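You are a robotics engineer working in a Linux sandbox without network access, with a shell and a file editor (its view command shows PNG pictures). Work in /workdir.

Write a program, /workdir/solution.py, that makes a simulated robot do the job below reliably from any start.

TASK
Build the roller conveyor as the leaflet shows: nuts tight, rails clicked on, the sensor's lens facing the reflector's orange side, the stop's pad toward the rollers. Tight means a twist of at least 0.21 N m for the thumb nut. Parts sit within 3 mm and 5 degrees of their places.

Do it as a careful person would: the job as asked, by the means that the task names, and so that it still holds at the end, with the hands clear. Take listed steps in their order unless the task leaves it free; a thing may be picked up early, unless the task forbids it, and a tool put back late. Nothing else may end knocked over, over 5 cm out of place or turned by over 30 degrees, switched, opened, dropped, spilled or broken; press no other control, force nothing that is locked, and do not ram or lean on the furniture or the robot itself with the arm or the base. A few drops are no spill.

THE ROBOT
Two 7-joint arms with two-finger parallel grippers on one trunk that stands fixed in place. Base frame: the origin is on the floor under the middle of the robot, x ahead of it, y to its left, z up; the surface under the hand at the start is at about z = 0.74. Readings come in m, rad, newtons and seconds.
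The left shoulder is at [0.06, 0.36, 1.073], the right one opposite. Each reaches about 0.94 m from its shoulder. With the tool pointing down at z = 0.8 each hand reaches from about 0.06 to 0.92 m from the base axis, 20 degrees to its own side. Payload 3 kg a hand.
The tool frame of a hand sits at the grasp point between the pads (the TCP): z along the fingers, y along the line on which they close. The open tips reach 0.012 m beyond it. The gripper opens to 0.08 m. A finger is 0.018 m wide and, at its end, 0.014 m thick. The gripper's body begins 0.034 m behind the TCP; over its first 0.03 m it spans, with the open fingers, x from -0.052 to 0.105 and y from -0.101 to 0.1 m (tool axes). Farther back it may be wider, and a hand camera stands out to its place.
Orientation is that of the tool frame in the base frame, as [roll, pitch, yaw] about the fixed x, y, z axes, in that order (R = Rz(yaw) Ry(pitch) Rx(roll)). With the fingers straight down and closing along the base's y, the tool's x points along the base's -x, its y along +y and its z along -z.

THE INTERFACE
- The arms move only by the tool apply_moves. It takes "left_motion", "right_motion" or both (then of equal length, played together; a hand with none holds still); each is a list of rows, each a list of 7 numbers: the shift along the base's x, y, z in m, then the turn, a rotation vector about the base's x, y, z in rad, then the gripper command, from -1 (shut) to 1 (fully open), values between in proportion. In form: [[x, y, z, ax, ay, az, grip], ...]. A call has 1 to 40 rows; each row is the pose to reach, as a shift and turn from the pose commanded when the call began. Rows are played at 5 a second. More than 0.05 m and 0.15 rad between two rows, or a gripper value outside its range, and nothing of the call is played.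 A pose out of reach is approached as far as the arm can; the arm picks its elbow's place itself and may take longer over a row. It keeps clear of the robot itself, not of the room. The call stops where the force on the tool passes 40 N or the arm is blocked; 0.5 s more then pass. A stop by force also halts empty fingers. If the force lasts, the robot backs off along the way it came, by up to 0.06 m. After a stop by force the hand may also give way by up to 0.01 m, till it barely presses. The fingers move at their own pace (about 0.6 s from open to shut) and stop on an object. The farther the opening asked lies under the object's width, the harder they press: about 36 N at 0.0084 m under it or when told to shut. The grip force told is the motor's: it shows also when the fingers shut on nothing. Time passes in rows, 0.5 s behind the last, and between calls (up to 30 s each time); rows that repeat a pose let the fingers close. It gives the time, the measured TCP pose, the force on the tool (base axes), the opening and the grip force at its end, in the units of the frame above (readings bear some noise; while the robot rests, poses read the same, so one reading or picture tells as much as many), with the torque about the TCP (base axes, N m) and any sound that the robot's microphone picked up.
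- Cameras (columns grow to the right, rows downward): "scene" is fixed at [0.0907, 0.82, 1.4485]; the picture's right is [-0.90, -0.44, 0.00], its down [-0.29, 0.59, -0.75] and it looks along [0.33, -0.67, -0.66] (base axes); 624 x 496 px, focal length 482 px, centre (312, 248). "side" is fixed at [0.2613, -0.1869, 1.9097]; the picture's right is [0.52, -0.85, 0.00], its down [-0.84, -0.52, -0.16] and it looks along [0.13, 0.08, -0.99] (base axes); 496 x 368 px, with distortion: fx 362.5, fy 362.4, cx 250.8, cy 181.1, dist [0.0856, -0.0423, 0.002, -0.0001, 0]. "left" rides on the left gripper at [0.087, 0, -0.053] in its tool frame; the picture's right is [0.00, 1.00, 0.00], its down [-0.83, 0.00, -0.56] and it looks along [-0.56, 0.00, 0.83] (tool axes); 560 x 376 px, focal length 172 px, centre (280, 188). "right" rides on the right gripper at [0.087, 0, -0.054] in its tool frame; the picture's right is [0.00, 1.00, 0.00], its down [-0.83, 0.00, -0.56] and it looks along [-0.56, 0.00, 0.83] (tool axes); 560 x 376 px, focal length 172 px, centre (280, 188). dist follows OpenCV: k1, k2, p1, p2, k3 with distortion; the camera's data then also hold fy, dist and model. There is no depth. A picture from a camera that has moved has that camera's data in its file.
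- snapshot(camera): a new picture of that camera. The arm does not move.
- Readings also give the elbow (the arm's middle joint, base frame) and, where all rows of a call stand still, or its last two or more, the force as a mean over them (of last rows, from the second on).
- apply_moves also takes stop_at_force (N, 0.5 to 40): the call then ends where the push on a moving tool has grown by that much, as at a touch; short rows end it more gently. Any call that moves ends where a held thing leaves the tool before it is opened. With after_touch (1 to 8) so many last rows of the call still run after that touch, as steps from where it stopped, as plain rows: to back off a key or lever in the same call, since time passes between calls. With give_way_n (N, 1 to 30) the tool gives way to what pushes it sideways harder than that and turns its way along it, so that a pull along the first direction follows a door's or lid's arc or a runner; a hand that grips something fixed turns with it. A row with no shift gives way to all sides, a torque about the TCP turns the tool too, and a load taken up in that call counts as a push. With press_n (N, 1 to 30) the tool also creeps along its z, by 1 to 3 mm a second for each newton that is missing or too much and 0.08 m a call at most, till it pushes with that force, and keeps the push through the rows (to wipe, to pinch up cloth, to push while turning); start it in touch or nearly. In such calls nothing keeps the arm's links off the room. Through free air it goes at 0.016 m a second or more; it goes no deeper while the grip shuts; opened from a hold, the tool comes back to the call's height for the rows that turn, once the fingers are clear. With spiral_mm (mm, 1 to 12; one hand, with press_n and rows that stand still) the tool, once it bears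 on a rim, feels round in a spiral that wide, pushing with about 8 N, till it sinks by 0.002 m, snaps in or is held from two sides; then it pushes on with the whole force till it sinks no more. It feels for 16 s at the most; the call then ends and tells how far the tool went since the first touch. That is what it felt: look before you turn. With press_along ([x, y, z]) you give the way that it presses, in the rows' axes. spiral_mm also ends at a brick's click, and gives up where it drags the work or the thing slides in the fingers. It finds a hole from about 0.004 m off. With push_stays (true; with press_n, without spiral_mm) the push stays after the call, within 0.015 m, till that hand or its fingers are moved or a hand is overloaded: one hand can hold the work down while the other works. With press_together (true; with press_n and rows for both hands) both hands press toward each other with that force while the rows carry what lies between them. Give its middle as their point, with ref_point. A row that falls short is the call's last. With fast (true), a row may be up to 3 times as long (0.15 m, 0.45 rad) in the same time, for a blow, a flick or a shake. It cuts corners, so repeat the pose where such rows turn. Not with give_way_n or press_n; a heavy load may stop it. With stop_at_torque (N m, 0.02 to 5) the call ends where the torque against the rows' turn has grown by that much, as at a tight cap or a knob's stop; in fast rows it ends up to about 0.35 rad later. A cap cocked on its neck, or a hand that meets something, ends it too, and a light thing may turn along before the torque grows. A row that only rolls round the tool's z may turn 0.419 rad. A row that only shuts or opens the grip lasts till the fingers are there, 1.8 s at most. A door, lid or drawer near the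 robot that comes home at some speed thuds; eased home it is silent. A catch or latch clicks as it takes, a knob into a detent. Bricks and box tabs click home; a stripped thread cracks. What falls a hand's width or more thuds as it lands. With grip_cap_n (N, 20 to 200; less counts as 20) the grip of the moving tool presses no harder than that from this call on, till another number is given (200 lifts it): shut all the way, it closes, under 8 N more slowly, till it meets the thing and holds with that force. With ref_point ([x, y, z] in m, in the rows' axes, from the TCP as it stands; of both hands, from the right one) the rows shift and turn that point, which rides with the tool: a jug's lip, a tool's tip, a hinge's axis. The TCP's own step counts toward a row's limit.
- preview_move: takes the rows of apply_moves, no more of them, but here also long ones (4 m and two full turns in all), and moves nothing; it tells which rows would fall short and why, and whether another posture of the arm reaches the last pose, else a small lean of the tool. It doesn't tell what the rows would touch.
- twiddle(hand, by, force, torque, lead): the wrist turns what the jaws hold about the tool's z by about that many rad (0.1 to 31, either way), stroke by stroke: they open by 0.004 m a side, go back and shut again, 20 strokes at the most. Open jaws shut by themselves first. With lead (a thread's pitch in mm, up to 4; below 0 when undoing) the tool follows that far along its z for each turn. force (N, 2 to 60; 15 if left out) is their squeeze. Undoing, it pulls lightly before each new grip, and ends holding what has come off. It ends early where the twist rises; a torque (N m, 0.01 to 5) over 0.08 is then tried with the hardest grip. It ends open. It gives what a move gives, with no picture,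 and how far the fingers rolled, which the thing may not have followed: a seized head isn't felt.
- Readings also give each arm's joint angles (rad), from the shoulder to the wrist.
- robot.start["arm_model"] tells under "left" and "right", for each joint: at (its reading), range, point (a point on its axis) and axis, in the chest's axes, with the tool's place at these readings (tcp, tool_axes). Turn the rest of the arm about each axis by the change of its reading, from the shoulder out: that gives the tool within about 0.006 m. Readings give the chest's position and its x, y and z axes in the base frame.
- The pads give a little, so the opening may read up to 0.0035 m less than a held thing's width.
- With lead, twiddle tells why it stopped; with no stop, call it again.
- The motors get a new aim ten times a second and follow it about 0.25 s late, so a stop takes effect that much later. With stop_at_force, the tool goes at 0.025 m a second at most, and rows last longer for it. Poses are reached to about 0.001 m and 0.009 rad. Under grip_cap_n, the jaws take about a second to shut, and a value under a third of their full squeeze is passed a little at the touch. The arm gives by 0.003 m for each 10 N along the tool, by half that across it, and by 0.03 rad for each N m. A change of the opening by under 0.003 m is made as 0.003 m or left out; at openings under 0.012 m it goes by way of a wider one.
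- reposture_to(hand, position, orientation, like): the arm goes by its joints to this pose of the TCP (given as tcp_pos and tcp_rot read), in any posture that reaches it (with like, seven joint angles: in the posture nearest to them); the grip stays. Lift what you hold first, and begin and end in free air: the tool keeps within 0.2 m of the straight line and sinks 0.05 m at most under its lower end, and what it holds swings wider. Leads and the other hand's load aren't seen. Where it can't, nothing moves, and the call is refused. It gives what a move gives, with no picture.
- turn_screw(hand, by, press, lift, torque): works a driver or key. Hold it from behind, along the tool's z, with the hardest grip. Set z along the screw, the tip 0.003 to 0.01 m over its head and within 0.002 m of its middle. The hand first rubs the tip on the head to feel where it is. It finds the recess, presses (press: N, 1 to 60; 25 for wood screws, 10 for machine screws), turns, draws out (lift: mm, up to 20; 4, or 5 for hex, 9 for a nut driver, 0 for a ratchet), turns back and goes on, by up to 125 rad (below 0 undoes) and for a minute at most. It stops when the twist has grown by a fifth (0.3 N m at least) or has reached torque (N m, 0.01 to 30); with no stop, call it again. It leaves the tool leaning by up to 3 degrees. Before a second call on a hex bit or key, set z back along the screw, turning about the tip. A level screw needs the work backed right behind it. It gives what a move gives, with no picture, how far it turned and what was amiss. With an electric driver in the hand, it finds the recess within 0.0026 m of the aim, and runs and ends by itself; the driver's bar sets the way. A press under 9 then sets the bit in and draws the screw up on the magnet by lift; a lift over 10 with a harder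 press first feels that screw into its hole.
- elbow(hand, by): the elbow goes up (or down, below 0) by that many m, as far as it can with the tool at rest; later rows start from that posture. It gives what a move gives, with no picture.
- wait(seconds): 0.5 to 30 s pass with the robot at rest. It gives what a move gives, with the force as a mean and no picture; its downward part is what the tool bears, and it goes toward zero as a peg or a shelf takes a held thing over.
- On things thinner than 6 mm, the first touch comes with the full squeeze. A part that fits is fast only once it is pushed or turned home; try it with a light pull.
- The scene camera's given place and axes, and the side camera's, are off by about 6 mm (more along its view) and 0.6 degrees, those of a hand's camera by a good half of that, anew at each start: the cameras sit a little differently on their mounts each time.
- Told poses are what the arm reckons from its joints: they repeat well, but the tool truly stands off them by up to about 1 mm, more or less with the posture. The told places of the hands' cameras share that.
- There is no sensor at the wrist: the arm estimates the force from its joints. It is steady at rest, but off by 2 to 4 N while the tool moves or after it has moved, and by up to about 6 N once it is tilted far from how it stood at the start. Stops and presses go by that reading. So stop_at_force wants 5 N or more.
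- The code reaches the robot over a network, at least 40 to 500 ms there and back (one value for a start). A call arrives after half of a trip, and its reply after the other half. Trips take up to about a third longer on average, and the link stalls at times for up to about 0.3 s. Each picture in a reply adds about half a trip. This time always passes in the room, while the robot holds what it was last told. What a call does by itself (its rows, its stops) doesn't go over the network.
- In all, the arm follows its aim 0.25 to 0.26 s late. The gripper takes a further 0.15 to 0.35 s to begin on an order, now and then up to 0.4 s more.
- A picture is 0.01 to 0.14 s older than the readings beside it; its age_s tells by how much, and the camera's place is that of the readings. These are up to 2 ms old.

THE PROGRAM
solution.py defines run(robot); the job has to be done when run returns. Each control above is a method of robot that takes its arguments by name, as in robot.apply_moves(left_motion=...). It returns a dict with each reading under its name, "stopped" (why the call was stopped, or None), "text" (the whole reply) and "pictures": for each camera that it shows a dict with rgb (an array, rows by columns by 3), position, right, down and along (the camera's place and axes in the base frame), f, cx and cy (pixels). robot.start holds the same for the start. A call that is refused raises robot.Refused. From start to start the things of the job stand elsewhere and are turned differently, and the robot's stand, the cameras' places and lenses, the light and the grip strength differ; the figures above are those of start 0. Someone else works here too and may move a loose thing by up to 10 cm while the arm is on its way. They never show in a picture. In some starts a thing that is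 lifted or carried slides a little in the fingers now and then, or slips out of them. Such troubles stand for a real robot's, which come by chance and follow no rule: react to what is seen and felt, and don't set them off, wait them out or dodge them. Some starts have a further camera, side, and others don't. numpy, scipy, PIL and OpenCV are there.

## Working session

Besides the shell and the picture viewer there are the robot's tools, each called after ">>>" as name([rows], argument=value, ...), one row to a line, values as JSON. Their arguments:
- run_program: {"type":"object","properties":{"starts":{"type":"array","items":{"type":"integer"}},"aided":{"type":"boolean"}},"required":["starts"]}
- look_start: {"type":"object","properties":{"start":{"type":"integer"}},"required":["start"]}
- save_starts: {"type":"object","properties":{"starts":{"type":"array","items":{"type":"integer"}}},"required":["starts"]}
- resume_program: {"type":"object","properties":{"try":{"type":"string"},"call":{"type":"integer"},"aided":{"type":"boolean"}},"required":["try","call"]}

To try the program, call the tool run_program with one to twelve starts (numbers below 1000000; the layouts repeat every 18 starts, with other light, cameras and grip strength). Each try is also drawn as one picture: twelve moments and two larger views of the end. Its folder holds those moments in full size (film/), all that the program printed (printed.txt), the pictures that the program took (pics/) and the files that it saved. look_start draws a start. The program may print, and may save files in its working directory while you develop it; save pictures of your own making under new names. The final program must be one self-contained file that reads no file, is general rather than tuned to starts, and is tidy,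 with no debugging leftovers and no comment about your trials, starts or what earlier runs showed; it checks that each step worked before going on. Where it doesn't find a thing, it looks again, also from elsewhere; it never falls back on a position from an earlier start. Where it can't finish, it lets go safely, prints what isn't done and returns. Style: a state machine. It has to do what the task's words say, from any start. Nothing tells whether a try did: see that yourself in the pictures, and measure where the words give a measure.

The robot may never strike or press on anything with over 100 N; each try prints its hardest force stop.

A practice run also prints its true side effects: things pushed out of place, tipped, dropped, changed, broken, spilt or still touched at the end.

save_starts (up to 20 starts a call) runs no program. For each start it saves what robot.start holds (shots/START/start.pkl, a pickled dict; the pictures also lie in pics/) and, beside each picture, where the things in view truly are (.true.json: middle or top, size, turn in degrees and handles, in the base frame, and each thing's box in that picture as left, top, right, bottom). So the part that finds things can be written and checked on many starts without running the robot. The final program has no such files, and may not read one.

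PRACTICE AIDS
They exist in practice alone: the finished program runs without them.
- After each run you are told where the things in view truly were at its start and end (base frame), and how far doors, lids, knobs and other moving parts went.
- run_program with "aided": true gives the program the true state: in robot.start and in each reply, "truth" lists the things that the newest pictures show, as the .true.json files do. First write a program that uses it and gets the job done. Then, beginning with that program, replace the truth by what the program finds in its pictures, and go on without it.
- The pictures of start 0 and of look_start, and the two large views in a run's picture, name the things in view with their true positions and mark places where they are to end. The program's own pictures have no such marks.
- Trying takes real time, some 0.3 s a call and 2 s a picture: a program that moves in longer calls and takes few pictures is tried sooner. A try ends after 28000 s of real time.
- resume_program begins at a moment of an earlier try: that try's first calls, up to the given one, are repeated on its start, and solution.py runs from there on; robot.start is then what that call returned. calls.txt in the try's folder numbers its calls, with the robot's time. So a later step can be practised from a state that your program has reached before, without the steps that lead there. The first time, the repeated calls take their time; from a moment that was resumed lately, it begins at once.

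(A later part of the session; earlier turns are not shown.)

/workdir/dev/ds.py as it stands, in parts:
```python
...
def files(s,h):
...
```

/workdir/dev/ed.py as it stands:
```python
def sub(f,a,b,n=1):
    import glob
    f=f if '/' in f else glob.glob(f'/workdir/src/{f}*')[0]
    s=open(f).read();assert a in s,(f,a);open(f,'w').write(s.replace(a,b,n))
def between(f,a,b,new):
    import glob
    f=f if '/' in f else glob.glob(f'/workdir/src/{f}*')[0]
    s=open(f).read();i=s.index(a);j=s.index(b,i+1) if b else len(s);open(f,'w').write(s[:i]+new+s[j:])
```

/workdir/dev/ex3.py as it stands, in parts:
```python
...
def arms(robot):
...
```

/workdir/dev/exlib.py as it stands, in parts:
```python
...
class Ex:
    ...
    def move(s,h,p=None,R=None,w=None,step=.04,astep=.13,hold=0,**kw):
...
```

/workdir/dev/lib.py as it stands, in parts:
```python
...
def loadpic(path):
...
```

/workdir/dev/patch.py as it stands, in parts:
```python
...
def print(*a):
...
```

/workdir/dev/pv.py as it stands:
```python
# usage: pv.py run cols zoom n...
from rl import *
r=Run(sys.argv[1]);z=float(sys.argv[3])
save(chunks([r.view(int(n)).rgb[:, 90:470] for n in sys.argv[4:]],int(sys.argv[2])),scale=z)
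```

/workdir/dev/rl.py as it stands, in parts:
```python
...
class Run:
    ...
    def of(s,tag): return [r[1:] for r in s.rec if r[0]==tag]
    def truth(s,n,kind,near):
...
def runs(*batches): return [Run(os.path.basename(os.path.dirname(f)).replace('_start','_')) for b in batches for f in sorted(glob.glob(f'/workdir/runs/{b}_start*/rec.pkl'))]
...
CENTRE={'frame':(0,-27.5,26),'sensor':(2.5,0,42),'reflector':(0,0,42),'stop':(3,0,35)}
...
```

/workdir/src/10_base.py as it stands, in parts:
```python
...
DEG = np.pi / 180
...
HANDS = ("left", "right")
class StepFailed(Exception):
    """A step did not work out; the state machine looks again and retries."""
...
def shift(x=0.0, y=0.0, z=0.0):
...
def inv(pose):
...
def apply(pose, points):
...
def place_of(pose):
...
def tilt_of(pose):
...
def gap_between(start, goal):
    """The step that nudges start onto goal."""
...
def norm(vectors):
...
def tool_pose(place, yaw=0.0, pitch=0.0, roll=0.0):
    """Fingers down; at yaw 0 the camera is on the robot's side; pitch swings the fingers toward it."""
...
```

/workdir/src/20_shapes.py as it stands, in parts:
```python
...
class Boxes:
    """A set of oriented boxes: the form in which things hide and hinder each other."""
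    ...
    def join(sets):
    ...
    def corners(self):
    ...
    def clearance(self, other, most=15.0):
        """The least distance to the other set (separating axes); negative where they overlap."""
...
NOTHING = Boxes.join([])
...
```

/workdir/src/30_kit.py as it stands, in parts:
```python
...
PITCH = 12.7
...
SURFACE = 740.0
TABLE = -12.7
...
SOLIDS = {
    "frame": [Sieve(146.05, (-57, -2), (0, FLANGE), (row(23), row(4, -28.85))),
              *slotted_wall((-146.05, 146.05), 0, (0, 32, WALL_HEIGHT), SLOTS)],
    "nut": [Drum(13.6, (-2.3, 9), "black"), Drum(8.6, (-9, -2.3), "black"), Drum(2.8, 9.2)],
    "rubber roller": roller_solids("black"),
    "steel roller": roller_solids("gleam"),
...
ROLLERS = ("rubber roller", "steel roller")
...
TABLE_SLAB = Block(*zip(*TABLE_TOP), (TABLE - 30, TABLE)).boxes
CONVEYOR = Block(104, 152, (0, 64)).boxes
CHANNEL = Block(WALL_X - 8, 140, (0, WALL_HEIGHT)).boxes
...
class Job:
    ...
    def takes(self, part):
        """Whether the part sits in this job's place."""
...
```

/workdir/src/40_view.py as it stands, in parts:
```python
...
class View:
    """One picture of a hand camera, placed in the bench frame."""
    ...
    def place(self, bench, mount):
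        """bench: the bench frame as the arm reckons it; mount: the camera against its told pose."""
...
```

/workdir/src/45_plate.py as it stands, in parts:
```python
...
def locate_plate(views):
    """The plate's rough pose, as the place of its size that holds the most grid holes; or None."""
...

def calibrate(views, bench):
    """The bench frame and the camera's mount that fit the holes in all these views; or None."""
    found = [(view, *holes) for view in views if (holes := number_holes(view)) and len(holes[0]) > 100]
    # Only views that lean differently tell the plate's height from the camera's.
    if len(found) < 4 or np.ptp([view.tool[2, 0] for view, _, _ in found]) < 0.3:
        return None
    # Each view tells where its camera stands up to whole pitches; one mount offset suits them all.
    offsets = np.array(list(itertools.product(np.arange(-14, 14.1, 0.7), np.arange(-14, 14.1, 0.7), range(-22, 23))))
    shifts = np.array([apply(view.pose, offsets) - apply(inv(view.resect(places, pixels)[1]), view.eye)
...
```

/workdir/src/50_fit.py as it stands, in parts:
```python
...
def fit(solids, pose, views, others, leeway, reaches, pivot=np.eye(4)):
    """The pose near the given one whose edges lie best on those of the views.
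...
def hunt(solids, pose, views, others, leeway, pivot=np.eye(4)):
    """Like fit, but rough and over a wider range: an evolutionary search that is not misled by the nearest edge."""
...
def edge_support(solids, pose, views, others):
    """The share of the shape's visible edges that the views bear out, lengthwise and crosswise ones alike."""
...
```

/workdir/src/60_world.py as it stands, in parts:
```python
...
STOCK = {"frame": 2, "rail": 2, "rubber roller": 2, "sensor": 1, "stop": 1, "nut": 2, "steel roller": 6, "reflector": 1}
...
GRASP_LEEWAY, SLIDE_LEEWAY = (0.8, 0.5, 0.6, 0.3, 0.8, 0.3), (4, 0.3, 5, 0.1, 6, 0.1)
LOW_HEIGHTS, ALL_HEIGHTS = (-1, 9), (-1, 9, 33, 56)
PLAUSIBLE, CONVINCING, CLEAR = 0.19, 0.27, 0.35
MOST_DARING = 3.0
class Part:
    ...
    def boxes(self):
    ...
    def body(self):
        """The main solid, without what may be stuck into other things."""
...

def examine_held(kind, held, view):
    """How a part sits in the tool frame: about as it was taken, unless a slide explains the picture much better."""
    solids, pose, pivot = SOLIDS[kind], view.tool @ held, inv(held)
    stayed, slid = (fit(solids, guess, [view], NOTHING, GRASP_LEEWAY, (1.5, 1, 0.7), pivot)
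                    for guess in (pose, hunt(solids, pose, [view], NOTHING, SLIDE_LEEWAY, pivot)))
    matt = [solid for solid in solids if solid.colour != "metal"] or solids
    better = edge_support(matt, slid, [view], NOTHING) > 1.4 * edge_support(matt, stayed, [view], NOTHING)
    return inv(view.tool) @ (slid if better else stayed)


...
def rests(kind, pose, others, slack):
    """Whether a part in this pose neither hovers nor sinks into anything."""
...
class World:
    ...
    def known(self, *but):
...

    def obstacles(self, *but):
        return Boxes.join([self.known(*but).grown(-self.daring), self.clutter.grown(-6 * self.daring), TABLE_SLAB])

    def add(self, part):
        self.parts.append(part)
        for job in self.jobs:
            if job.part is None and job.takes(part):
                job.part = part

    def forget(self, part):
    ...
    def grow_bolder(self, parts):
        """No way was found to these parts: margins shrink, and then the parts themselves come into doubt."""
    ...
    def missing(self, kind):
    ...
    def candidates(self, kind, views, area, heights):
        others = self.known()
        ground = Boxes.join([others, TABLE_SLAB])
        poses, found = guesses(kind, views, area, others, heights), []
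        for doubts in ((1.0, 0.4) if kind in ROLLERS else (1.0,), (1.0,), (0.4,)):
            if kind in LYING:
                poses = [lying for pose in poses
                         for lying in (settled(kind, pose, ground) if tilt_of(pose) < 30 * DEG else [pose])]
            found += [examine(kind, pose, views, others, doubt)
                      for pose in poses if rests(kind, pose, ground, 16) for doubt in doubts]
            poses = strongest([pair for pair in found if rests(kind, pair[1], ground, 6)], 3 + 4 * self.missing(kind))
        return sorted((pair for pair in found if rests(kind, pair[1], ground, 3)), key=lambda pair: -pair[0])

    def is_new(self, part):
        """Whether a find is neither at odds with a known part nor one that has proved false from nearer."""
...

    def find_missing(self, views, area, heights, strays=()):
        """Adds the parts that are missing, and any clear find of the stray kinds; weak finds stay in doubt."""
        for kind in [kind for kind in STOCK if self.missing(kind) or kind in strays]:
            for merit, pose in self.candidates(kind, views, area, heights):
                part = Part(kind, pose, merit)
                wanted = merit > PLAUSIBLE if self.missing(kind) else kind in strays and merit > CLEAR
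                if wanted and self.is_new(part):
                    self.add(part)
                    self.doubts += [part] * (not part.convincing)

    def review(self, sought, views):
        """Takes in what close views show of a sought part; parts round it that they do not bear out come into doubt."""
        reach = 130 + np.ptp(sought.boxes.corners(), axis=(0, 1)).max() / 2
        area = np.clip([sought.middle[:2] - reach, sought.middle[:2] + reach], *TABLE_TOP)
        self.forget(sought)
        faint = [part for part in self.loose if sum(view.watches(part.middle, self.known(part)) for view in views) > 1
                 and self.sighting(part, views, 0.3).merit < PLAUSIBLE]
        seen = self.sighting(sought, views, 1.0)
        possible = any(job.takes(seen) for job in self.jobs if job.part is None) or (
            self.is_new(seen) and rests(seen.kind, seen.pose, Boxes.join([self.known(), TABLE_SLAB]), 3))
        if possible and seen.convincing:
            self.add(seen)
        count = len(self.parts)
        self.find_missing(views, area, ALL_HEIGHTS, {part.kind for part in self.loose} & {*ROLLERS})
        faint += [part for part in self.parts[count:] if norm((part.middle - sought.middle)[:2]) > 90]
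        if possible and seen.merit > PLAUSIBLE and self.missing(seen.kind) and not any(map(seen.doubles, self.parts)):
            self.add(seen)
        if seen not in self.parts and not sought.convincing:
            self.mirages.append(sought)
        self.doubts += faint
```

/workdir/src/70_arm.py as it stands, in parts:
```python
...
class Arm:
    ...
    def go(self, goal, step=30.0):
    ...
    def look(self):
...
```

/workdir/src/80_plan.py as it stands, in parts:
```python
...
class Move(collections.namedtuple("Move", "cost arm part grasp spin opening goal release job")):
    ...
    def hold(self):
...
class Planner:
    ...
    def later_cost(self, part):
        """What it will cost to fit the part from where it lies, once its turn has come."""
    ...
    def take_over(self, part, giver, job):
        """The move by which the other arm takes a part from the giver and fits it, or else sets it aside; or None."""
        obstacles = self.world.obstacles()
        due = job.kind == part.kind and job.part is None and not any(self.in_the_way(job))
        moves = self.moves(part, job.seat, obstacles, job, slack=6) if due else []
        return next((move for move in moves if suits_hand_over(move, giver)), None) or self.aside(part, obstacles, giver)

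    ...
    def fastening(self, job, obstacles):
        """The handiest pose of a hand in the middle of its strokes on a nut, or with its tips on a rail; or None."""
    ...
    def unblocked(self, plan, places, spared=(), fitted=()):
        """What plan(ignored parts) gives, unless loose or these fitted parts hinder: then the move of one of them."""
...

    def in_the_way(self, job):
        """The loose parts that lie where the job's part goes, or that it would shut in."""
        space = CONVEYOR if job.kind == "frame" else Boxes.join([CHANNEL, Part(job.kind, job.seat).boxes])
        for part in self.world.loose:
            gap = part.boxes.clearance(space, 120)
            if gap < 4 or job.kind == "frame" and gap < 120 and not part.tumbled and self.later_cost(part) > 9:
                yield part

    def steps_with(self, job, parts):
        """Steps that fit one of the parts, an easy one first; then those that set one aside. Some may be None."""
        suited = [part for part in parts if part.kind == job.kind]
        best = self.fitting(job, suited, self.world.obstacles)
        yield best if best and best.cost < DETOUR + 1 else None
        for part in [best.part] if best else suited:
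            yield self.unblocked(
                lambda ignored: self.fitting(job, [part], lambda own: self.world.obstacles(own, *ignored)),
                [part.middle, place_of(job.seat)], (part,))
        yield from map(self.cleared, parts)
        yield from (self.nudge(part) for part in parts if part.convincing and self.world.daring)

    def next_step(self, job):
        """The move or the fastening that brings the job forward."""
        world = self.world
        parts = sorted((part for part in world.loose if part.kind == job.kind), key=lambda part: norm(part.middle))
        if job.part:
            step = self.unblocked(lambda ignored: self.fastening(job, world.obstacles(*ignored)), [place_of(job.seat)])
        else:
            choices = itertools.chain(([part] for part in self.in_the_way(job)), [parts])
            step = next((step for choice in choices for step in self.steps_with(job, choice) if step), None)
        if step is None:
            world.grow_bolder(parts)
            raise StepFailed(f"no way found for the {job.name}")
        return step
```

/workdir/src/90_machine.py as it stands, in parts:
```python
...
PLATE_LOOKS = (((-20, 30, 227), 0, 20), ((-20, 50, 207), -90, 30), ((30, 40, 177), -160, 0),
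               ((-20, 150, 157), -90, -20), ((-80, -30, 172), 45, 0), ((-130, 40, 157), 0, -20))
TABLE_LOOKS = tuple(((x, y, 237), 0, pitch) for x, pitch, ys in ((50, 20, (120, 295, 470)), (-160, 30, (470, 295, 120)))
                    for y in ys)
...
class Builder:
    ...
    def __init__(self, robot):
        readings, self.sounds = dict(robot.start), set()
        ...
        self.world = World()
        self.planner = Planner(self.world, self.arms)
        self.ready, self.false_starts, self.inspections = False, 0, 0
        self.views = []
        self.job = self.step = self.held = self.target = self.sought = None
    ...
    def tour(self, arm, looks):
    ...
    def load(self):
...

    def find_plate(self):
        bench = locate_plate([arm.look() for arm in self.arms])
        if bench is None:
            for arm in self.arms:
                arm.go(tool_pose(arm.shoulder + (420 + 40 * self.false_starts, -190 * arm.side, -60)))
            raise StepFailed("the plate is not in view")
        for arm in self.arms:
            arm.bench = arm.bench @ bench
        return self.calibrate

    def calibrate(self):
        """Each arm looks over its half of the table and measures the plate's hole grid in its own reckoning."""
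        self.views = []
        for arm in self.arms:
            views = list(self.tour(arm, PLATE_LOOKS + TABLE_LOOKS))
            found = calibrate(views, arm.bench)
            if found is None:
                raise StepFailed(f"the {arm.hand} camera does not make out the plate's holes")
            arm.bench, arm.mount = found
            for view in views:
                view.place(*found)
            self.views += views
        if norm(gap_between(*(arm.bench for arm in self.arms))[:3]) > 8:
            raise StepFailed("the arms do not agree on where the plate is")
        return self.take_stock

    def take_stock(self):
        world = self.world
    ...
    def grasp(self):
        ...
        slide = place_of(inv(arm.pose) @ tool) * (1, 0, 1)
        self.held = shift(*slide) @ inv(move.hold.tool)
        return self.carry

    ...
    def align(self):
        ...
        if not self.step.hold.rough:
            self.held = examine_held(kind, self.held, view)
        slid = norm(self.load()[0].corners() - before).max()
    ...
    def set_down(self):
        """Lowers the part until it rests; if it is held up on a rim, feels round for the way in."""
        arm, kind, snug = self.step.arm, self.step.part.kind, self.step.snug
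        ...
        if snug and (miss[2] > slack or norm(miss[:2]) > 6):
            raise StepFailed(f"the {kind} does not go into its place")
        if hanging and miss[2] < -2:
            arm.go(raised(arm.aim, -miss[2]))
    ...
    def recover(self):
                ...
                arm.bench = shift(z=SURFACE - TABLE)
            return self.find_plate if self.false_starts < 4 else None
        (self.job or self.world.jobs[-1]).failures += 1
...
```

```bash
cd /workdir/dev; cat >> e.py <<'EOF'
sub('60','''        self.parts.append(part)
        for job in self.jobs:
            if job.part is None and job.takes(part):
                job.part = part
''','''        for other in self.parts:
            if other.kind == part.kind and other.body.clearance(part.body) < -8:
                self.forget(other)
        self.parts.append(part)
        for job in self.jobs:
            if job.part is None and job.takes(part):
                job.part, part.pose = part, job.seat if part.kind in ROLLERS else part.pose
''')
between('60','    def find_missing(','    def review(','''    def find_missing(self, views, area, heights, strays=(), rivals=()):
        """Adds missing parts that outdo the rivals, and any clear find of the stray kinds; weak ones stay in doubt."""
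        for kind in [kind for kind in STOCK if self.missing(kind) or kind in strays]:
            least = max([PLAUSIBLE] + [rival.merit for rival in rivals if rival.kind == kind])
            for merit, pose in self.candidates(kind, views, area, heights):
                part = Part(kind, pose, merit)
                wanted = merit > least if self.missing(kind) else kind in strays and merit > CLEAR
                if wanted and self.is_new(part):
                    self.add(part)
                    self.doubts += [part] * (not part.convincing)

''')
between('60','        possible = any(job.takes(seen)',None,'''        seated = any(job.takes(seen) for job in self.jobs if job.part is None)
        possible = seated or self.is_new(seen) and rests(seen.kind, seen.pose, self.ground(), 3)
        if possible and seen.convincing or seated and seen.merit > PLAUSIBLE:
            self.add(seen)
        before = list(self.parts)
        self.find_missing(views, area, ALL_HEIGHTS, {part.kind for part in self.loose} & {*ROLLERS}, [seen] * possible)
        faint += [part for part in self.parts if part not in before and norm((part.middle - sought.middle)[:2]) > 90]
        if possible and seen.merit > PLAUSIBLE and self.missing(seen.kind) and not any(map(seen.doubles, self.parts)):
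            self.add(seen)
        if seen not in self.parts and not sought.convincing:
            self.mirages.append(sought)
        self.doubts += faint
''')
sub('60','''    def obstacles(self, *but):''','''    def ground(self):
        return Boxes.join([self.known(), TABLE_SLAB])

    def obstacles(self, *but):''')
sub('60','''        others = self.known()
        ground = Boxes.join([others, TABLE_SLAB])
''','''        others, ground = self.known(), self.ground()
''')
between('80','    def in_the_way(','    def steps_with(','''    def in_the_way(self, job):
        """The loose parts that lie where the job's part goes, or between the frames."""
        space = CONVEYOR if job.kind == "frame" else Boxes.join([CHANNEL, Part(job.kind, job.seat).boxes])
        return [part for part in self.world.loose if part.boxes.clearance(space) < 4]

    def shut_in(self, job):
        """The loose parts that would be hard to get at once the job's part stands beside them."""
        beside = (part for part in self.world.loose if 4 <= part.boxes.clearance(CONVEYOR, 120) < 120)
        return (part for part in beside if job.kind == "frame" and not part.tumbled and self.later_cost(part) > 9)

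''')
between('80','    def next_step(',None,'''    def next_step(self, job):
        """The move or the fastening that brings the job forward."""
        world, blockers = self.world, self.in_the_way(job)
        parts = sorted((part for part in world.loose if part.kind == job.kind), key=lambda part: norm(part.middle))
        if job.part:
            step = self.unblocked(lambda ignored: self.fastening(job, world.obstacles(*ignored)), [place_of(job.seat)])
        else:
            choices = itertools.chain(([part] for part in itertools.chain(blockers, self.shut_in(job))),
                                      [parts] * (not blockers or world.daring == MOST_DARING))
            step = next((step for choice in choices for step in self.steps_with(job, choice) if step), None)
        if step is None:
            world.grow_bolder(blockers or parts)
            raise StepFailed(f"no way found for the {job.name}")
        return step
''')
sub('80','not any(self.in_the_way(job))','not self.in_the_way(job)')
EOF
python3 e.py; grep -n "bool(possible)\|\* possible" ../src/60*; sed -i 's/\[seen\] \* possible)/[seen] * bool(possible))/' ../src/60_world.py
cat > t41.py <<'EOF'
from rl import *
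out=[]
for r in runs(*sys.argv[2:]):
    for kind,n,h0,h1,goal,target,job,parts in r.of('align'):
        if n not in r.v or not r.v[n][5]: continue
        view=r.view(n);solids,pose,pivot=SOLIDS[kind],view.tool@h0,inv(h0)
        stayed,slid=(fit(solids,g,[view],NOTHING,GRASP_LEEWAY,(1.5,1,0.7),pivot) for g in (pose,hunt(solids,pose,[view],NOTHING,SLIDE_LEEWAY,pivot)))
        matt=[s for s in solids if s.colour!='metal'] or solids
        a,b=(edge_support(matt,p,[view],NOTHING) for p in (stayed,slid))
        cs=[apply(p,CENTRE.get(kind,(0,0,0))) for p in (pose,stayed,slid)]
        t=r.truth(n,kind,cs[0])
        if not t or norm(t[0]-cs[0])>45: continue
        out.append((r.name,n,kind,a,b,[t[0]-c for c in cs],[tilt_of(p)/DEG for p in (pose,stayed,slid)],t[2],norm(Part(kind,slid).boxes.corners()-Part(kind,stayed).boxes.corners()).max()))
pickle.dump(out,open(f'/tmp/al{sys.argv[1]}.pkl','wb'))
EOF
(timeout 560 python3 t41.py a 018 019 020 > /tmp/a.txt 2>&1 & timeout 560 python3 t41.py b 022 027 > /tmp/b.txt 2>&1; wait); cat /tmp/a.txt /tmp/b.txt
```

```text
226:        self.find_missing(views, area, ALL_HEIGHTS, {part.kind for part in self.loose} & {*ROLLERS}, [seen] * possible)
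```

```bash
cd /workdir/dev; cat > d.py <<'EOF'
import pickle,numpy as np
np.set_printoptions(precision=1,suppress=True)
R=sum((pickle.load(open(f'/tmp/al{k}.pkl','rb')) for k in 'ab'),[])
print(len(R))
for name,n,kind,a,b,e,t,tt,d in R:
    N=[np.linalg.norm(x) for x in e]
    if b>1.3*a and d>1.5 or N[0]>3.5: print(name,n,kind,'%.2f %.2f r%.2f'%(a,b,b/a),np.array(N),np.array(t),tt,'%.1f'%d)
for k in {r[2] for r in R}:
    A=[r for r in R if r[2]==k]
    print(k,len(A),'stayed',np.percentile([r[3]*100 for r in A],[0,10,50]),'err0',np.percentile([np.linalg.norm(r[5][0][:2]) for r in A],[50,90,100]),'err1',np.percentile([np.linalg.norm(r[5][1][:2]) for r in A],[50,90,100]))
EOF
python3 d.py
```

```text
391
018_3 62 rubber roller 0.60 0.61 r1.01 [3.9 4.7 5.4] [0.  0.1 0.6] 161 1.3
018_3 78 steel roller 0.45 0.43 r0.95 [ 5.6  4.7 10.2] [0.2 0.5 5.4] 4 10.8
018_7 99 steel roller 0.64 0.63 r0.99 [3.6 3.2 3.3] [0.1 0.9 1. ] 27 0.1
019_4 98 steel roller 0.53 0.49 r0.93 [6.8 6.7 7.2] [0.3 1.  2.1] 5 1.9
019_4 119 rubber roller 0.33 0.40 r1.20 [6.3 7.  7.6] [0.1 1.9 2.7] 49 1.5
020_18 85 steel roller 0.50 0.50 r1.00 [8.9 9.3 9.1] [0.3 0.4 0.3] 2 0.4
020_18 100 steel roller 0.51 0.52 r1.01 [8.6 8.7 8.8] [0.2 0.3 0.3] 2 0.2
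020_18 502 stop 0.67 0.68 r1.01 [3.9 3.5 3.8] [89.9 89.7 89.7] 90 0.6
020_20 84 steel roller 0.18 0.37 r1.98 [0.8 0.9 6.4] [0.2 0.4 1.3] 4 6.0
020_20 370 steel roller 0.18 0.29 r1.58 [1.6 0.9 0.7] [0.2 0.5 1.5] 4 1.6
020_22 69 rubber roller 0.52 0.52 r0.99 [3.9 4.8 4.8] [0.3 1.2 1.2] 4 0.1
020_22 101 steel roller 0.59 0.59 r1.00 [4.3 4.3 4.6] [0.2 0.2 0.5] 4 0.5
020_22 244 rubber roller 0.28 0.42 r1.48 [3.5 3.2 1.8] [0.3 0.4 0.3] 4 4.5
020_22 347 rail 0.64 0.65 r1.03 [4.  3.8 4.7] [0.2 1.3 2.3] 0 3.4
020_23 346 steel roller 0.17 0.46 r2.66 [ 2.9  2.4 11.1] [0.3 0.5 1.5] 170 10.2
020_23 348 steel roller 0.39 0.51 r1.31 [10.  10.  10.2] [0.1 0.2 3. ] 169 1.0
022_19 449 reflector 0.57 0.59 r1.03 [4.7 3.3 3.3] [0.3 0.4 0.2] 0 0.2
022_21 197 steel roller 0.47 0.54 r1.13 [5.2 3.8 3.9] [0.1 1.6 0.6] 4 3.7
022_24 109 steel roller 0.56 0.54 r0.97 [5.4 3.5 4.5] [10.1 10.1 10.1] 91 2.9
022_25 62 rubber roller 0.52 0.56 r1.07 [3.5 3.5 3.5] [0.3 1.4 1.7] 3 0.5
022_25 94 steel roller 0.53 0.54 r1.01 [4.4 4.1 3.9] [0.2 0.2 0.4] 3 0.3
022_25 217 rubber roller 0.34 0.53 r1.57 [2.2 2.2 4.3] [0.2 0.3 0.4] 2 5.9
022_25 238 rubber roller 0.20 0.19 r0.98 [10.1 10.2 10.3] [0.3 0.3 0.5] 19 0.3
022_26 244 steel roller 0.42 0.44 r1.05 [3.6 2.4 1.6] [10.  10.1 10.1] 6 2.0
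022_26 264 steel roller 0.42 0.58 r1.39 [3.2 2.8 2. ] [0.3 2.1 2. ] 46 7.4
022_26 297 steel roller 0.24 0.31 r1.31 [0.9 0.6 5.5] [0.3 0.2 0.5] 22 5.1
022_27 63 steel roller 0.50 0.51 r1.02 [4.1 4.8 4.7] [10.   9.9  9.9] 5 0.7
022_27 160 sensor 0.18 0.18 r0.97 [6.1 5.5 4.8] [0.3 0.7 0.8] 0 1.2
022_27 217 rubber roller 0.40 0.51 r1.26 [4.  3.3 1.1] [0.3 0.4 0.1] 147 3.9
027_31 202 stop 0.15 0.20 r1.37 [2.1 1.6 7.7] [0.1 0.6 4.8] 0 8.9
027_38 247 rail 0.70 0.73 r1.03 [23.  23.3 22.1] [0.3 1.  1.1] 180 1.4
027_39 145 steel roller 0.53 0.58 r1.09 [3.9 0.7 0.7] [0.2 0.6 1.4] 6 1.2
027_39 589 stop 0.42 0.62 r1.46 [2.2 1.6 3.6] [0.4 0.5 8.3] 0 9.6
027_47 62 rubber roller 0.32 0.60 r1.86 [0.1 0.6 1.9] [0.2 0.3 4.4] 5 5.6
027_47 330 steel roller 0.24 0.34 r1.38 [1.8 1.6 8.3] [0.2 0.1 1.9] 136 8.3
nut 41 stayed [22.7 33.  55.1] err0 [1.2 2.3 2.4] err1 [0.8 1.8 2.6]
frame 42 stayed [63.5 66.4 72. ] err0 [1.  1.9 2.3] err1 [0.6 1.1 1.5]
sensor 20 stayed [16.9 18.3 30.4] err0 [1.6 2.6 6. ] err1 [1.  2.5 5.4]
stop 21 stayed [14.6 22.9 40.1] err0 [1.  2.6 3.6] err1 [0.9 2.1 3.5]
rubber roller 56 stayed [19.7 37.1 51.4] err0 [1.4 3.1 6.3] err1 [1.5 3.1 7. ]
steel roller 164 stayed [10.  25.3 48.8] err0 [1.4 3.2 8.9] err1 [1.1 3.1 9.3]
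reflector 20 stayed [22.5 30.5 47. ] err0 [1.3 2.5 4.7] err1 [1.  2.8 3.1]
rail 27 stayed [58.7 63.1 68.9] err0 [1.  1.4 3.9] err1 [0.7 1.4 3.7]
```

```bash
cd /workdir/dev; cat > d.py <<'EOF'
import pickle,numpy as np
from rl import *
R=sum((pickle.load(open(f'/tmp/al{k}.pkl','rb')) for k in 'ab'),[])
runs_={}
for name,n,kind,a,b,e,t,tt,d in R:
    r=runs_.setdefault(name,None) or Run(name);runs_[name]=r
    al=[x for x in r.of('align') if x[1]==n][0]
    if al[6] and norm(e[0])>2.6: print(name,n,kind,'%.2f %.2f'%(a,b),e[0],e[1],e[2],tt)
EOF
python3 d.py; grep -n -A8 -B6 "align #238" ../runs/022_start25/log.txt | sed -E 's/ +/ /g' | cut -c1-190; python3 pv.py 022_25 2 1 233 238
```

```text
018_0 116 frame 0.74 0.74 [0.53 2.27 1.49] [-0.36  1.23  1.04] [-0.33  1.16  0.88] 0
018_0 146 nut 0.48 0.41 [1.28 1.97 1.34] [0.71 0.85 0.47] [ 1.62  0.76 -0.07] 0
018_7 263 steel roller 0.64 0.57 [ 2.8  -0.19 -0.18] [ 0.93 -0.39 -0.1 ] [ 1.42 -0.38  0.98] 25
020_18 225 rubber roller 0.48 0.48 [-1.77  0.4   1.94] [-2.14  0.29  1.91] [-2.23  0.29  2.04] 26
020_18 309 steel roller 0.47 0.48 [3.23 0.57 0.17] [ 3.77 -0.83  0.76] [ 5.21 -0.9   1.95] 106
020_20 301 steel roller 0.51 0.52 [3.25 0.48 0.34] [ 3.75 -0.08  1.27] [ 4.4  -0.11  1.98] 115
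020_22 227 rubber roller 0.46 0.47 [1.83 0.43 2.74] [1.61 0.28 2.7 ] [1.52 0.34 1.6 ] 2
020_22 244 rubber roller 0.28 0.42 [ 3.28  0.98 -0.51] [ 3.11  0.79 -0.17] [-0.96  0.72  1.39] 4
020_22 431 sensor 0.31 0.31 [-2.56  0.45  0.35] [-2.04  0.46  0.4 ] [-2.02  0.46  0.43] 0
020_23 159 nut 0.43 0.41 [-1.3  -1.91  1.23] [-1.34 -1.2   0.39] [-0.95 -1.16  0.14] 0
020_23 346 steel roller 0.17 0.46 [ 0.13  0.85 -2.81] [-0.34  1.27 -2.  ] [ -0.    -3.72 -10.5 ] 170
020_23 348 steel roller 0.39 0.51 [ 0.77 -3.07 -9.5 ] [ 0.76 -3.11 -9.52] [ 0.76 -2.74 -9.77] 169
020_23 455 stop 0.31 0.31 [-2.16  0.81  1.37] [-2.    0.6   0.94] [-1.96  0.33  0.66] 1
022_19 317 steel roller 0.52 0.49 [-3.02  0.71  0.07] [-2.56  0.25  0.05] [-2.91  0.26  0.05] 94
022_19 449 reflector 0.57 0.59 [-4.57  1.27 -0.24] [-3.06  0.63 -1.06] [-3.03  0.58 -1.14] 0
022_24 283 steel roller 0.52 0.52 [-3.06 -0.4   0.25] [-2.93  0.07  1.1 ] [-4.46 -0.05  2.76] 95
022_25 141 nut 0.62 0.61 [-1.12  2.03  1.33] [-1.33  1.41  0.75] [-1.11  1.37  0.6 ] 1
022_25 238 rubber roller 0.20 0.19 [2.4  0.17 9.76] [2.53 0.52 9.82] [2.36 0.47 9.97] 19
022_25 301 steel roller 0.45 0.44 [-2.64  0.98  0.49] [-1.29  0.49  0.38] [-0.97  0.52  0.11] 7
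022_26 244 steel roller 0.42 0.44 [-0.23 -0.59 -3.58] [ 0.26 -0.57 -2.37] [-0.56 -0.66 -1.3 ] 6
022_26 264 steel roller 0.42 0.58 [-0.11 -1.56 -2.8 ] [-0.65 -1.33 -2.4 ] [-0.89 -1.19  1.28] 46
022_27 84 frame 0.72 0.71 [0.68 1.99 1.77] [-0.3   1.51  0.68] [-0.21  1.44  0.34] 0
022_27 217 rubber roller 0.40 0.51 [ 3.89  0.23 -0.84] [ 3.2   0.59 -0.7 ] [-0.11  0.6   0.86] 147
022_27 513 sensor 0.26 0.26 [-2.34  1.64  0.36] [-3.41  1.3   0.5 ] [-3.43  0.97  0.14] 1
022_27 528 stop 0.36 0.35 [ 2.36 -1.04  1.54] [ 2.03 -0.37  0.99] [ 2.51 -0.41  0.53] 1
027_38 247 rail 0.70 0.73 [  0.22   2.19 -22.86] [  0.57   3.48 -23.  ] [  0.61   3.57 -21.8 ] 180
113- missing {} 12s
114-.. choose #228
115-== #229 t678 rubber roller in slot 4 | rubber roller fit left [ -3.4 -17.9 39.3] y1.5 t4.6 34 -> [ -0. -17.5 54.5] y0.0 t0.0 32 cost 0.0 0s
116- sight rubber roller [231, 233] m0.26 [ -3.9 -18.1 34.8] y1.9 t5.3 d [-0.8 -0.2 0.6 -0. -0.7 0.3] terr[-0.9 -1.1 -9.5] yaw91.0 tilt10
117- feel #235 left -0.1 err [ 0.3 -0.1 -0.1 0.1 0.1 0.1] F [-0.5, -1.0, -0.6] w34.3
118- grip w19.0 g 32.0
119: align #238 held d [ 0.1 -0.3 0.1 0. -0. 0.7] drift [0.2 0.2 0.2 0. 0.1 0. ] prior terr[-2.4 -0.2 -9.8] yaw92.0 tilt19 post terr[ -2.8 -0.7 -10. ] 
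120- feel #240 left 0.2 err [-0.3 0. 0.2 -0.1 -0. -0. ] F [0.2, 0.8, -0.1] w19.0
121- sight rubber roller [243] m0.48 [ -1.2 -17.2 35. ] y0.1 t0.7 d [-1.2 0.3 0. -0. -0.7 0.1] terr[-1.2 -0.2 -0.3] yaw90.0 tilt0
122-.. choose #243
123-== #243 t719 rubber roller in slot 2 | rubber roller fit right [ 105.5 -505.2 4. ] y-0.1 t0.9 34 -> [ -0. -87.5 56.5] y0.0 t0.0 32 cost 1.0 1s
124- sight rubber roller [247, 249] m0.57 [ 105.8 -505. -3.1] y0.1 t1.6 d [ 0.4 0.1 -0. 0. 0.7 0.1] terr[-3.2 -2. -0.4] yaw-90.0 tilt4
125- feel #251 left -0.5 err [ 0.2 0. -0.5 -0.2 -0. 0.2] F [-0.9, 0.0, 0.7] w33.8
126- grip w18.7 g 32.3
127- align #254 held d [-0.3 0.5 0.4 -0. -0.5 -0.5] drift [-0.4 -0.1 0.4 -0.1 0.2 -0. ] prior terr[ 0.9 -0.6 -0.7] yaw-89.0 tilt5 post terr[ 1.5 -0.1 -1.5] 
```

View /workdir/v/a.png

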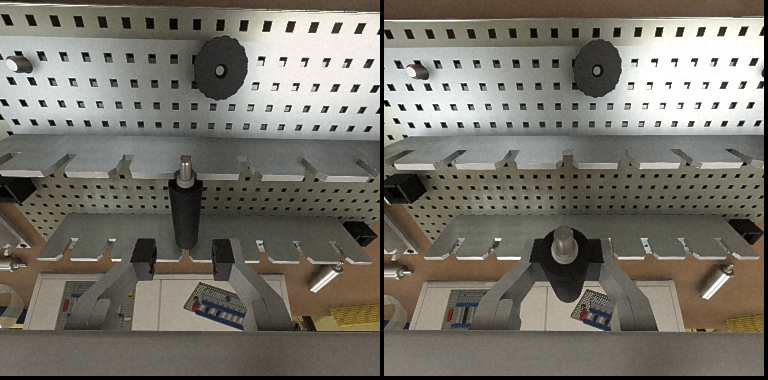

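```bash
cd /workdir/dev; cat > e.py <<'EOF'
from ed import *
sub('60','''def examine_held(kind, held, view):
    """How a part sits in the tool frame: about as it was taken, unless a slide explains the picture much better."""''','''def examine_held(kind, held, view, odds):
    """How a part sits in the tool frame: as it was taken, unless a slide explains the picture better by the odds."""''')
sub('60','> 1.4 * edge_support(matt, stayed','> odds * edge_support(matt, stayed')
sub('90','''            self.held = examine_held(kind, self.held, view)''','''            self.held = examine_held(kind, self.held, view, 1.15 if self.snagged else 3)''')
sub('90','''            raise StepFailed(f"the {kind} does not go into its place")
''','''            if self.snagged:
                raise StepFailed(f"the {kind} does not go into its place")
            self.snagged = True
            return self.carry
''')
sub('90','''        """Lowers the part until it rests; if it is held up on a rim, feels round for the way in."""''','''        """Lowers the part until it rests; if it is held up on a rim, feels round for the way in, or aims anew."""''')
sub('90','''        self.held = shift(*slide) @ inv(move.hold.tool)
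''','''        self.held, self.snagged = shift(*slide) @ inv(move.hold.tool), False
''')
sub('90','''        self.ready, self.false_starts, self.inspections = False, 0, 0
''','''        self.ready, self.snagged, self.false_starts, self.inspections = False, False, 0, 0
''')
EOF
python3 e.py; cat t37.py; cat ../src/55_find.py
```

```text
from rl import *
for r in runs('018','019','020','022'):
    print(r.name,*[(str(r.cal[h][0][:3,3]-r.o)+str(r.cal[h][1][:3,3].round(1))) for h in HANDS])
r=Run('022_21')
for n in r.v:
    if n<52 and r.v[n][2]=='right':
        v=View(loadpic(r.files[n]),r.v[n][3],80,shift(*r.o),np.eye(4));h=number_holes(v)
        if h: 
            e,p=v.resect(h[1],h[0]);print(n,v.eye,v.tool[:3,2],len(h[0]),'%.2f'%e,p[2,3].round(1),(tilt_of(p)/DEG).round(1))
        else: print(n,v.eye,v.tool[:3,2])


# ---------------------------------------------------------------- where things may be

class Overhead:
    """Several views laid over each other on one level; near and steep views count most."""

    def __init__(self, views, area, z, step, steepness=8):
        self.grid, self.step = np.float32(level_grid(*area, z, step)), step
        self.views, self.pixels, self.weights = views, [], []
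        for view in views:
            distance = norm(self.grid - np.float32(view.eye))
            self.pixels.append(np.float32(view.project(self.grid)))
            shown = (sample(view.open, self.pixels[-1]) > 0.9) & (view.eye[2] > z + 15)
            self.weights.append(np.float32(shown * ((view.eye[2] - z) / distance) ** steepness * (250 / distance) ** 2))
        self.cover = sum(self.weights)

    def mean(self, layers):
        return sum(weight * layer for weight, layer in zip(self.weights, layers)) / (self.cover + 0.002)

    def colour(self, *names):
        return self.mean(sample(sum(view.colours[name] for name in names), pixels)
                         for view, pixels in zip(self.views, self.pixels))

    def greys(self):
        return (sample(view.grey, pixels) / view.white.mean() for view, pixels in zip(self.views, self.pixels))

    def streaks(self):
        """As complex numbers: how streaked each place is, and twice the streaks' direction."""
        slopes = (cv2.Sobel(grey, -1, 0, 1) + 1j * cv2.Sobel(grey, -1, 1, 0) for grey in self.greys())
        return self.mean(-slope ** 2 / (abs(slope) ** 2 + (0.35 * self.step) ** 2) for slope in slopes)

    def outside(self, boxes, within=0.0):
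        """1 where none of the boxes comes within that height of this level, else 0."""
        mask = np.ones(self.grid.shape[:2], np.float32)
        standing = abs(boxes.middles[:, 2] - self.grid[0, 0, 2]) < boxes.spans[:, 2] + within
        for corners in (boxes[standing].corners() - self.grid[0, 0]) / self.step:
            cv2.fillConvexPoly(mask, cv2.convexHull(np.int32(corners[:, 1::-1].round())), 0)
        return mask

    def peaks(self, layer_at, pattern, reach, yaws, least, apart):
        """Where and at which yaw a pattern (a function of complex places) suits a layer: (strength, pose) for each."""
        steps = np.arange(-(reach // self.step), reach // self.step + 1) * self.step
        best, turned = np.zeros((2, *self.grid.shape[:2]), np.float32)
        for yaw in yaws:
            kernel = np.float32(pattern((steps[:, None] + 1j * steps) * np.exp(-1j * yaw)))
            strength = cv2.filter2D(np.float32(layer_at(yaw)), -1, kernel / kernel[kernel > 0].sum(),
                                    borderType=cv2.BORDER_CONSTANT)
            turned[strength > best] = yaw
            best = np.maximum(best, strength)
        tops = np.nonzero((best == ndimage.maximum_filter(best, int(apart / self.step))) & (best > least))
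        return [(best[at], flat(*self.grid[at], turned[at])) for at in zip(*tops)]

    def bars(self, layer_at, length, width, turns, least):
        def pattern(places):
            beyond = np.maximum(abs(places.real) - length / 2, abs(places.imag) - width / 2)
            return 1.4 * ramp(beyond, 1, -1) - 0.4 * ramp(beyond, 8, 6)
        return self.peaks(layer_at, pattern, length / 2 + 10, np.arange(turns) * np.pi / turns, least, 18)


def strongest(found, count):
    return [pose for _, pose in sorted(found, key=lambda pair: -pair[0])[:count]]


def distinct(poses, apart):
    """The poses without those that put everything within a hand's width about where an earlier one does."""
    marks = [apply(pose, 80 * np.eye(4, 3)) for pose in poses]
    return [pose for k, pose in enumerate(poses) if all(norm(marks[k] - earlier).max() > apart for earlier in marks[:k])]


def stray_holes(view):
    """The pixels of small dark spots in the view that are not holes of the plate."""
    image = np.log(view.rgb[..., 2] + np.float32(10))
    depth = cv2.GaussianBlur(image, (0, 0), 3.0) - cv2.GaussianBlur(image, (0, 0), 1.3)
    depth = cv2.resize(depth * view.open, None, fx=3, fy=3, interpolation=cv2.INTER_CUBIC)
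    pixels = (np.argwhere((depth == ndimage.maximum_filter(depth, 13)) & (depth > 0.025))[:, ::-1] - 1) / 3
    return pixels[cKDTree(view.project(PLATE.holes)).query(pixels)[0] > 1.3]


def grown_lattice(pixels, seed, steps):
    """Which of the pixels go on with the lattice that has these two steps at the seed, and their numbers in it."""
    mapping = np.linalg.inv(np.r_[np.c_[steps.T, seed], [EZ]])
    for radius, slack in ((1.8, 0.25), (3, 0.2), (5, 0.15), (8, 0.12), (13, 0.12), (24, 0.12)):
        numbers = cv2.perspectiveTransform(pixels[None], mapping)[0]
        good = (norm(numbers) < radius) & (norm(numbers - numbers.round()) < slack)
        good[good] = (norm(numbers[good, None] - numbers[good]) < 1.7).sum(1) > 2
        mapping = cv2.findHomography(pixels[good], numbers[good].round())[0] if good.sum() > 6 else None
        if mapping is None:
            break
    return good, numbers[good].round()


def lattices(view):
    """Patches of holes at the kit's pitch on any plane: for each its pose (z toward the camera) and holes' places."""
    pixels = stray_holes(view)
    free, tree = np.ones(len(pixels), bool), cKDTree(pixels)
    for k in range(len(pixels) if len(pixels) > 20 else 0):
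        steps = pixels[tree.query(pixels[k], 9)[1][1:]] - pixels[k]
        steps = steps[norm(steps[:, None] + steps).min(1) < 0.2 * norm(steps)]
        crossing = np.flatnonzero(abs(unit(steps) @ unit(steps[:1]).T) < 0.85)
        if not free[k] or not len(crossing):
            continue
        good, numbers = grown_lattice(pixels, pixels[k], steps[[0, crossing[0]]])
        if len(numbers) < 18:
            continue
        free &= ~good
        # Seen aslant, a diagonal may have been taken for a side.
        shears = [np.array([[1, a, 0], [b, 1, 0]]) for a, b in ((0, 0), (1, 0), (-1, 0), (0, 1), (0, -1))]
        misfit, pose, places = min(((*view.resect(PITCH * numbers @ shear, pixels[good]), PITCH * numbers @ shear)
                                    for shear in shears), key=lambda found: found[0])
        if misfit < 0.8:
            yield pose, places


def frame_guesses(views, taken):
    """Poses that put the flange's holes on a patch of holes in one view and suit the edges in that view best."""
    flange, poses = SOLIDS["frame"][0], []
    attitudes = [turn(k * np.pi / 2 * EZ) @ turn(over * EX) for k in range(4) for over in (0, np.pi)]
    for view in views:
        for plane, places in lattices(view):
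            ways = [shift(*places[norm(places).argmin()]) @ attitude @ shift(*-hole)
                    for attitude in attitudes for hole in flange.holes]
            counts = np.array([flange.boxes.hold(apply(inv(way), places), 1).sum() for way in ways])
            ways = [plane @ way for way, count in zip(ways, counts) if count > max(16, 0.93 * counts.max())]
            poses += strongest([(edge_support(SOLIDS["frame"], way, [view], taken), way) for way in ways
                                if HULLS["frame"].moved(way).lowest() > TABLE - 16], 4)
    return distinct(poses, 3)


def bar_guesses(kind, views, area, taken, heights):
    found = []
    for z in heights:
        level = Overhead(views, area, z, 1.5 if kind == "steel roller" else 2.5)
        free = level.outside(taken)
        if kind == "steel roller":
            streaks = level.streaks() * free * (1 - 0.7 * level.colour("table", "blue"))
            found += level.bars(lambda yaw: (streaks * np.exp(-2j * yaw)).real, 76, 17, 24, 0.12)
        else:
            layer = level.colour(SOLIDS[kind][0].colour) * free
            length, width, turns = {"rail": (299, 14, 120), "nut": (24, 24, 1), "rubber roller": (76, 20, 24)}[kind]
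            found += level.bars(lambda yaw: layer, length, width, turns, 0.3)
    return strongest(found, len(heights) * (24 if kind == "steel roller" else 5))


def post_guesses(kind, views, area, taken):
    """Poses that put the post's head where its colour shows in all views at once."""
    head = SOLIDS[kind][0]
    front_colours = {solid.colour for solid in SOLIDS[kind][2:]}
    grids, layers = [], []
    for z in np.arange(TABLE + 9, 70, 10):
        level = Overhead(views, area, z, 3.0, steepness=0)
        own, front = level.colour(head.colour.replace("white", "plain")), level.colour(*front_colours)
        # Orange shows on the reflector alone, whereas the other fronts are as dark as many things.
        telling = 1 + 5 * front if kind == "reflector" else np.minimum(3 * own, 1) ** 4
        agreed = np.minimum(own + front, 1) ** 4 * telling
        agreed *= level.outside(taken.grown(6)) * ramp(level.cover - np.max(level.weights, 0), 0.2, 1)
        layers.append(cv2.blur(agreed, (4, 4)) - cv2.blur(agreed, (17, 17)) if kind == "reflector"
                      else cv2.GaussianBlur(agreed, (0, 0), 5))
        grids.append(level.grid)
    layers, grids = ndimage.gaussian_filter(np.array(layers), 0.7), np.array(grids)
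    tops = (layers == ndimage.maximum_filter(layers, (5, 11, 11))) & (layers > max(0.1, 0.6 * layers.max()))
    ground, poses = Boxes.join([taken, TABLE_SLAB]), []
    for place, attitude in itertools.product(strongest(list(zip(layers[tops], grids[tops])), 6), POST_ATTITUDES):
        centred = attitude @ shift(*-head.boxes.middles[0])
        # The place may be the head's middle or its top, or the post may lie on the ground below it.
        heights = (place[2], place[2] + 2 - head.boxes.moved(centred).highest(),
                   ground.tops(place[None])[0] - HULLS[kind].moved(centred).lowest())
        poses += [pose @ turn(yaw * DEG * EZ) @ centred
                  for pose in distinct([shift(*place[:2], z) for z in heights], 3) for yaw in range(0, 360, 30)]
    return poses


def guesses(kind, views, area, taken, heights):
    if kind == "frame":
        return frame_guesses(views, taken)
    if kind in POSTS:
        return post_guesses(kind, views, area, taken)
    return bar_guesses(kind, views, area, taken, heights)


def covered(views, taken, narrowest):
    """The patches of the table top that something other than the taken boxes covers, as points."""
    level = Overhead(views, TABLE_TOP, TABLE, 3.0)
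    mask = np.uint8((level.colour("table") < 0.3) & (level.cover > 0.003)) * np.uint8(level.outside(taken, 100))
    for how, size in ((cv2.MORPH_OPEN, narrowest), (cv2.MORPH_CLOSE, 30)):
        mask = cv2.morphologyEx(mask, how, np.ones((size // 3 | 1,) * 2, np.uint8))
    count, labels = cv2.connectedComponents(mask)
    patches = [level.grid[labels == label] for label in range(1, count)]
    return sorted((patch for patch in patches if len(patch) > 350), key=len, reverse=True)


def leaflet_at(x, y, yaw, half_width):
    return Block((-2, 120), half_width, (0, 310)).boxes.moved(flat(x, y, TABLE, yaw) @ turn(LEAFLET_LEAN * EY))


def find_leaflet(views):
    """The leaning leaflet as an obstacle: the largest covered patch beyond the plate; or None."""
    patches = covered(views, Block((-400, 135), 700, 50).boxes, 45)
    if not patches or np.ptp(patches[0][:, 1]) < 300:
        return None
    x, y = patches[0][:, :2].T
    columns = np.unique(y[abs(y - np.median(y)) < 130])
    slope, offset = theilslopes([x[y == column].min() for column in columns], columns)[:2]
    foot = y[x - offset - slope * y < 25]
    middle = (foot.min() + foot.max()) / 2
    return leaflet_at(offset + slope * middle, middle, -np.arctan(slope), np.ptp(foot) / 2 + 6)


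def find_clutter(views, taken):
    """Boxes round whatever else lies on the table, strip by strip."""
    strips = [strip for patch in covered(views, taken, 6)
              for strip in np.array_split(patch[patch[:, 1].argsort(), :2], np.ptp(patch[:, 1]) // 20 + 1)]
    return boxes_of(Block(*zip(strip.min(0) - 3, strip.max(0) + 3), (TABLE, TABLE + CLUTTER_HEIGHT)) for strip in strips)
```

```bash
cd /workdir/dev; cat > e.py <<'EOF'
from ed import *
between('90','    def find_plate(self):','    def take_stock(','''    def find_plate(self):
        for arm in self.arms:
            arm.bench = shift(z=SURFACE - TABLE)
            if self.false_starts:
                arm.go(tool_pose(arm.shoulder + (410 + 45 * self.false_starts, -190 * arm.side, -60)))
        plate = locate_plate([arm.look() for arm in self.arms])
        if plate is None:
            raise StepFailed("the plate is not in view")
        for arm in self.arms:
            arm.bench = arm.bench @ plate
        return self.calibrate

    def calibrate(self):
        """Each arm looks over its half of the table and measures the plate's hole grid in its own reckoning."""
        self.views = []
        for arm in self.arms:
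            arm.bench = self.arms[0].bench
            views = list(self.tour(arm, PLATE_LOOKS + TABLE_LOOKS))
            arm.bench, arm.mount = calibration(views, arm.bench)
            self.views += views
        if norm(gap_between(*(arm.bench for arm in self.arms))[:3]) > 8:
            raise StepFailed("the arms do not agree on where the plate is")
        return self.take_stock

''')
sub('90','''            for arm in self.arms:
                arm.bench = shift(z=SURFACE - TABLE)
            return self.find_plate if''','''            return self.find_plate if''')
sub('45','def calibrate(views, bench):','def fit_holes(views, bench):')
open('/workdir/src/45_plate.py','a').write('''

def calibration(views, bench):
    """Fits the holes and places the views anew until the whole plate has been taken in."""
    for _ in range(4):
        if (found := fit_holes(views, bench)) is None:
            break
        for view in views:
            view.place(*found)
        if norm(gap_between(bench, found[0])) < 2 * PITCH:
            return found
        bench = found[0]
    raise StepFailed("the plate's holes are not made out")
''')
EOF
python3 e.py; cat > t42.py <<'EOF'
from rl import *
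rng=np.random.default_rng(int(sys.argv[1]))
for r in [Run(a) for a in sys.argv[2:]]:
    ns=[n for n in r.v if n<53]
    for off in ([(-4,91)] if r.name=='027_39' else [])+[rng.uniform(-90,90,2) for _ in range(3)]:
        b=shift(*r.o)@shift(*off);out=[r.name,np.round(off)];t=time.time()
        for h in HANDS:
            vs=[View(loadpic(r.files[n]),r.v[n][3],80,b,np.eye(4)) for n in ns[2:] if r.v[n][2]==h][:12]
            try: c=calibration(vs,b);out+=[(c[0][:3,3]-r.o).round(1),(c[1][:3,3]-r.cal[h][1][:3,3]).round(1)]
            except StepFailed: out+=[None]
        print(*out,'%.0fs'%(time.time()-t),flush=True)
EOF
(timeout 560 python3 t42.py 1 027_39 022_21 027_31 > /tmp/a.txt 2>&1 & timeout 560 python3 t42.py 2 027_47 022_19 020_22 > /tmp/b.txt 2>&1; wait); cat /tmp/a.txt /tmp/b.txt
```

```text
027_39 [-4 91] [-0.8 -1.6 -0.1] [ 0.1  0.3 -0.1] [-0.5  0.3  0.5] [ 0. -0.  0.] 4s
027_39 [ 2. 81.] [-0.9 -1.6 -0.1] [ 0.1  0.3 -0.1] [-0.5  0.3  0.5] [ 0. -0.  0.] 3s
027_39 [-64.  81.] [-0.8 -1.6 -0.1] [ 0.1  0.3 -0.1] [-0.5  0.3  0.5] [ 0.  -0.1  0. ] 2s
027_39 [-34. -14.] [-0.8 -1.6 -0.1] [ 0.1  0.3 -0.1] [-0.5  0.3  0.5] [ 0. -0.  0.] 3s
022_21 [ 59. -16.] [ 0.4 -0.1 -0.1] [ 0.5  0.  -0.1] None 1s
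022_21 [  9. -85.] [  0.5 -63.5  -0. ] [ 0.5  0.  -0.1] [-0.6  0.8  1.5] [  0.1 -24.3  35.8] 2s
022_21 [46.  7.] [ 0.4 -0.1 -0.1] [ 0.5  0.  -0.1] None 2s
027_31 [-31.  52.] [-0.3  0.  -0.1] [ 0. -0. -0.] [-0.1  0.8  0.7] [-0.  0. -0.] 3s
027_31 [-35.  -8.] [-0.3  0.  -0.1] [ 0. -0. -0.] [-0.1  0.8  0.7] [-0.  0. -0.] 3s
027_31 [-66. -17.] [-0.3  0.  -0.1] [ 0. -0. -0.] [-0.1  0.8  0.7] [-0.  0. -0.] 3s
027_47 [-43. -36.] [-0.8  0.6  0. ] [ 0. -0. -0.] [ 0.7 -0.5 -0.5] [0. 0. 0.] 3s
027_47 [ 57. -73.] [-0.8  0.6  0. ] [ 0. -0. -0.] [ 0.7 -0.5 -0.5] [-0.  0.  0.] 4s
027_47 [18. 41.] [-0.8  0.6  0. ] [ 0. -0. -0.] [ 0.7 -0.5 -0.5] [ 0.  0. -0.] 3s
022_19 [-56. -80.] None [-0.9  0.2  0.3] [ 0.4 -0.2  0.2] 2s
022_19 [-41.  28.] [ 0.4 -0.3  1.1] [ 0.2 -0.1 -0.2] [-0.9  0.1  0.2] [ 0.4 -0.2  0.2] 2s
022_19 [ 11. -63.] [ 0.4 -0.3  1.1] [ 0.2 -0.1 -0.2] [-0.9  0.1  0.2] [ 0.4 -0.2  0.2] 3s
020_22 [-12.  30.] [-0.8  0.4 -1.6] [ 0.3  0.9 -1.6] [0.4 0.3 1.6] [ 0.4 -0.3  0.3] 2s
020_22 [-14.  24.] [-0.8  0.4 -1.6] [ 0.3  0.9 -1.6] [0.4 0.3 1.6] [ 0.4 -0.3  0.3] 2s
020_22 [84. 33.] [24.6  0.5 -1.9] [ 0.3  0.7 -1.4] [25.8  0.4  1.7] [ 0.4 -0.3  0.3] 2s
```

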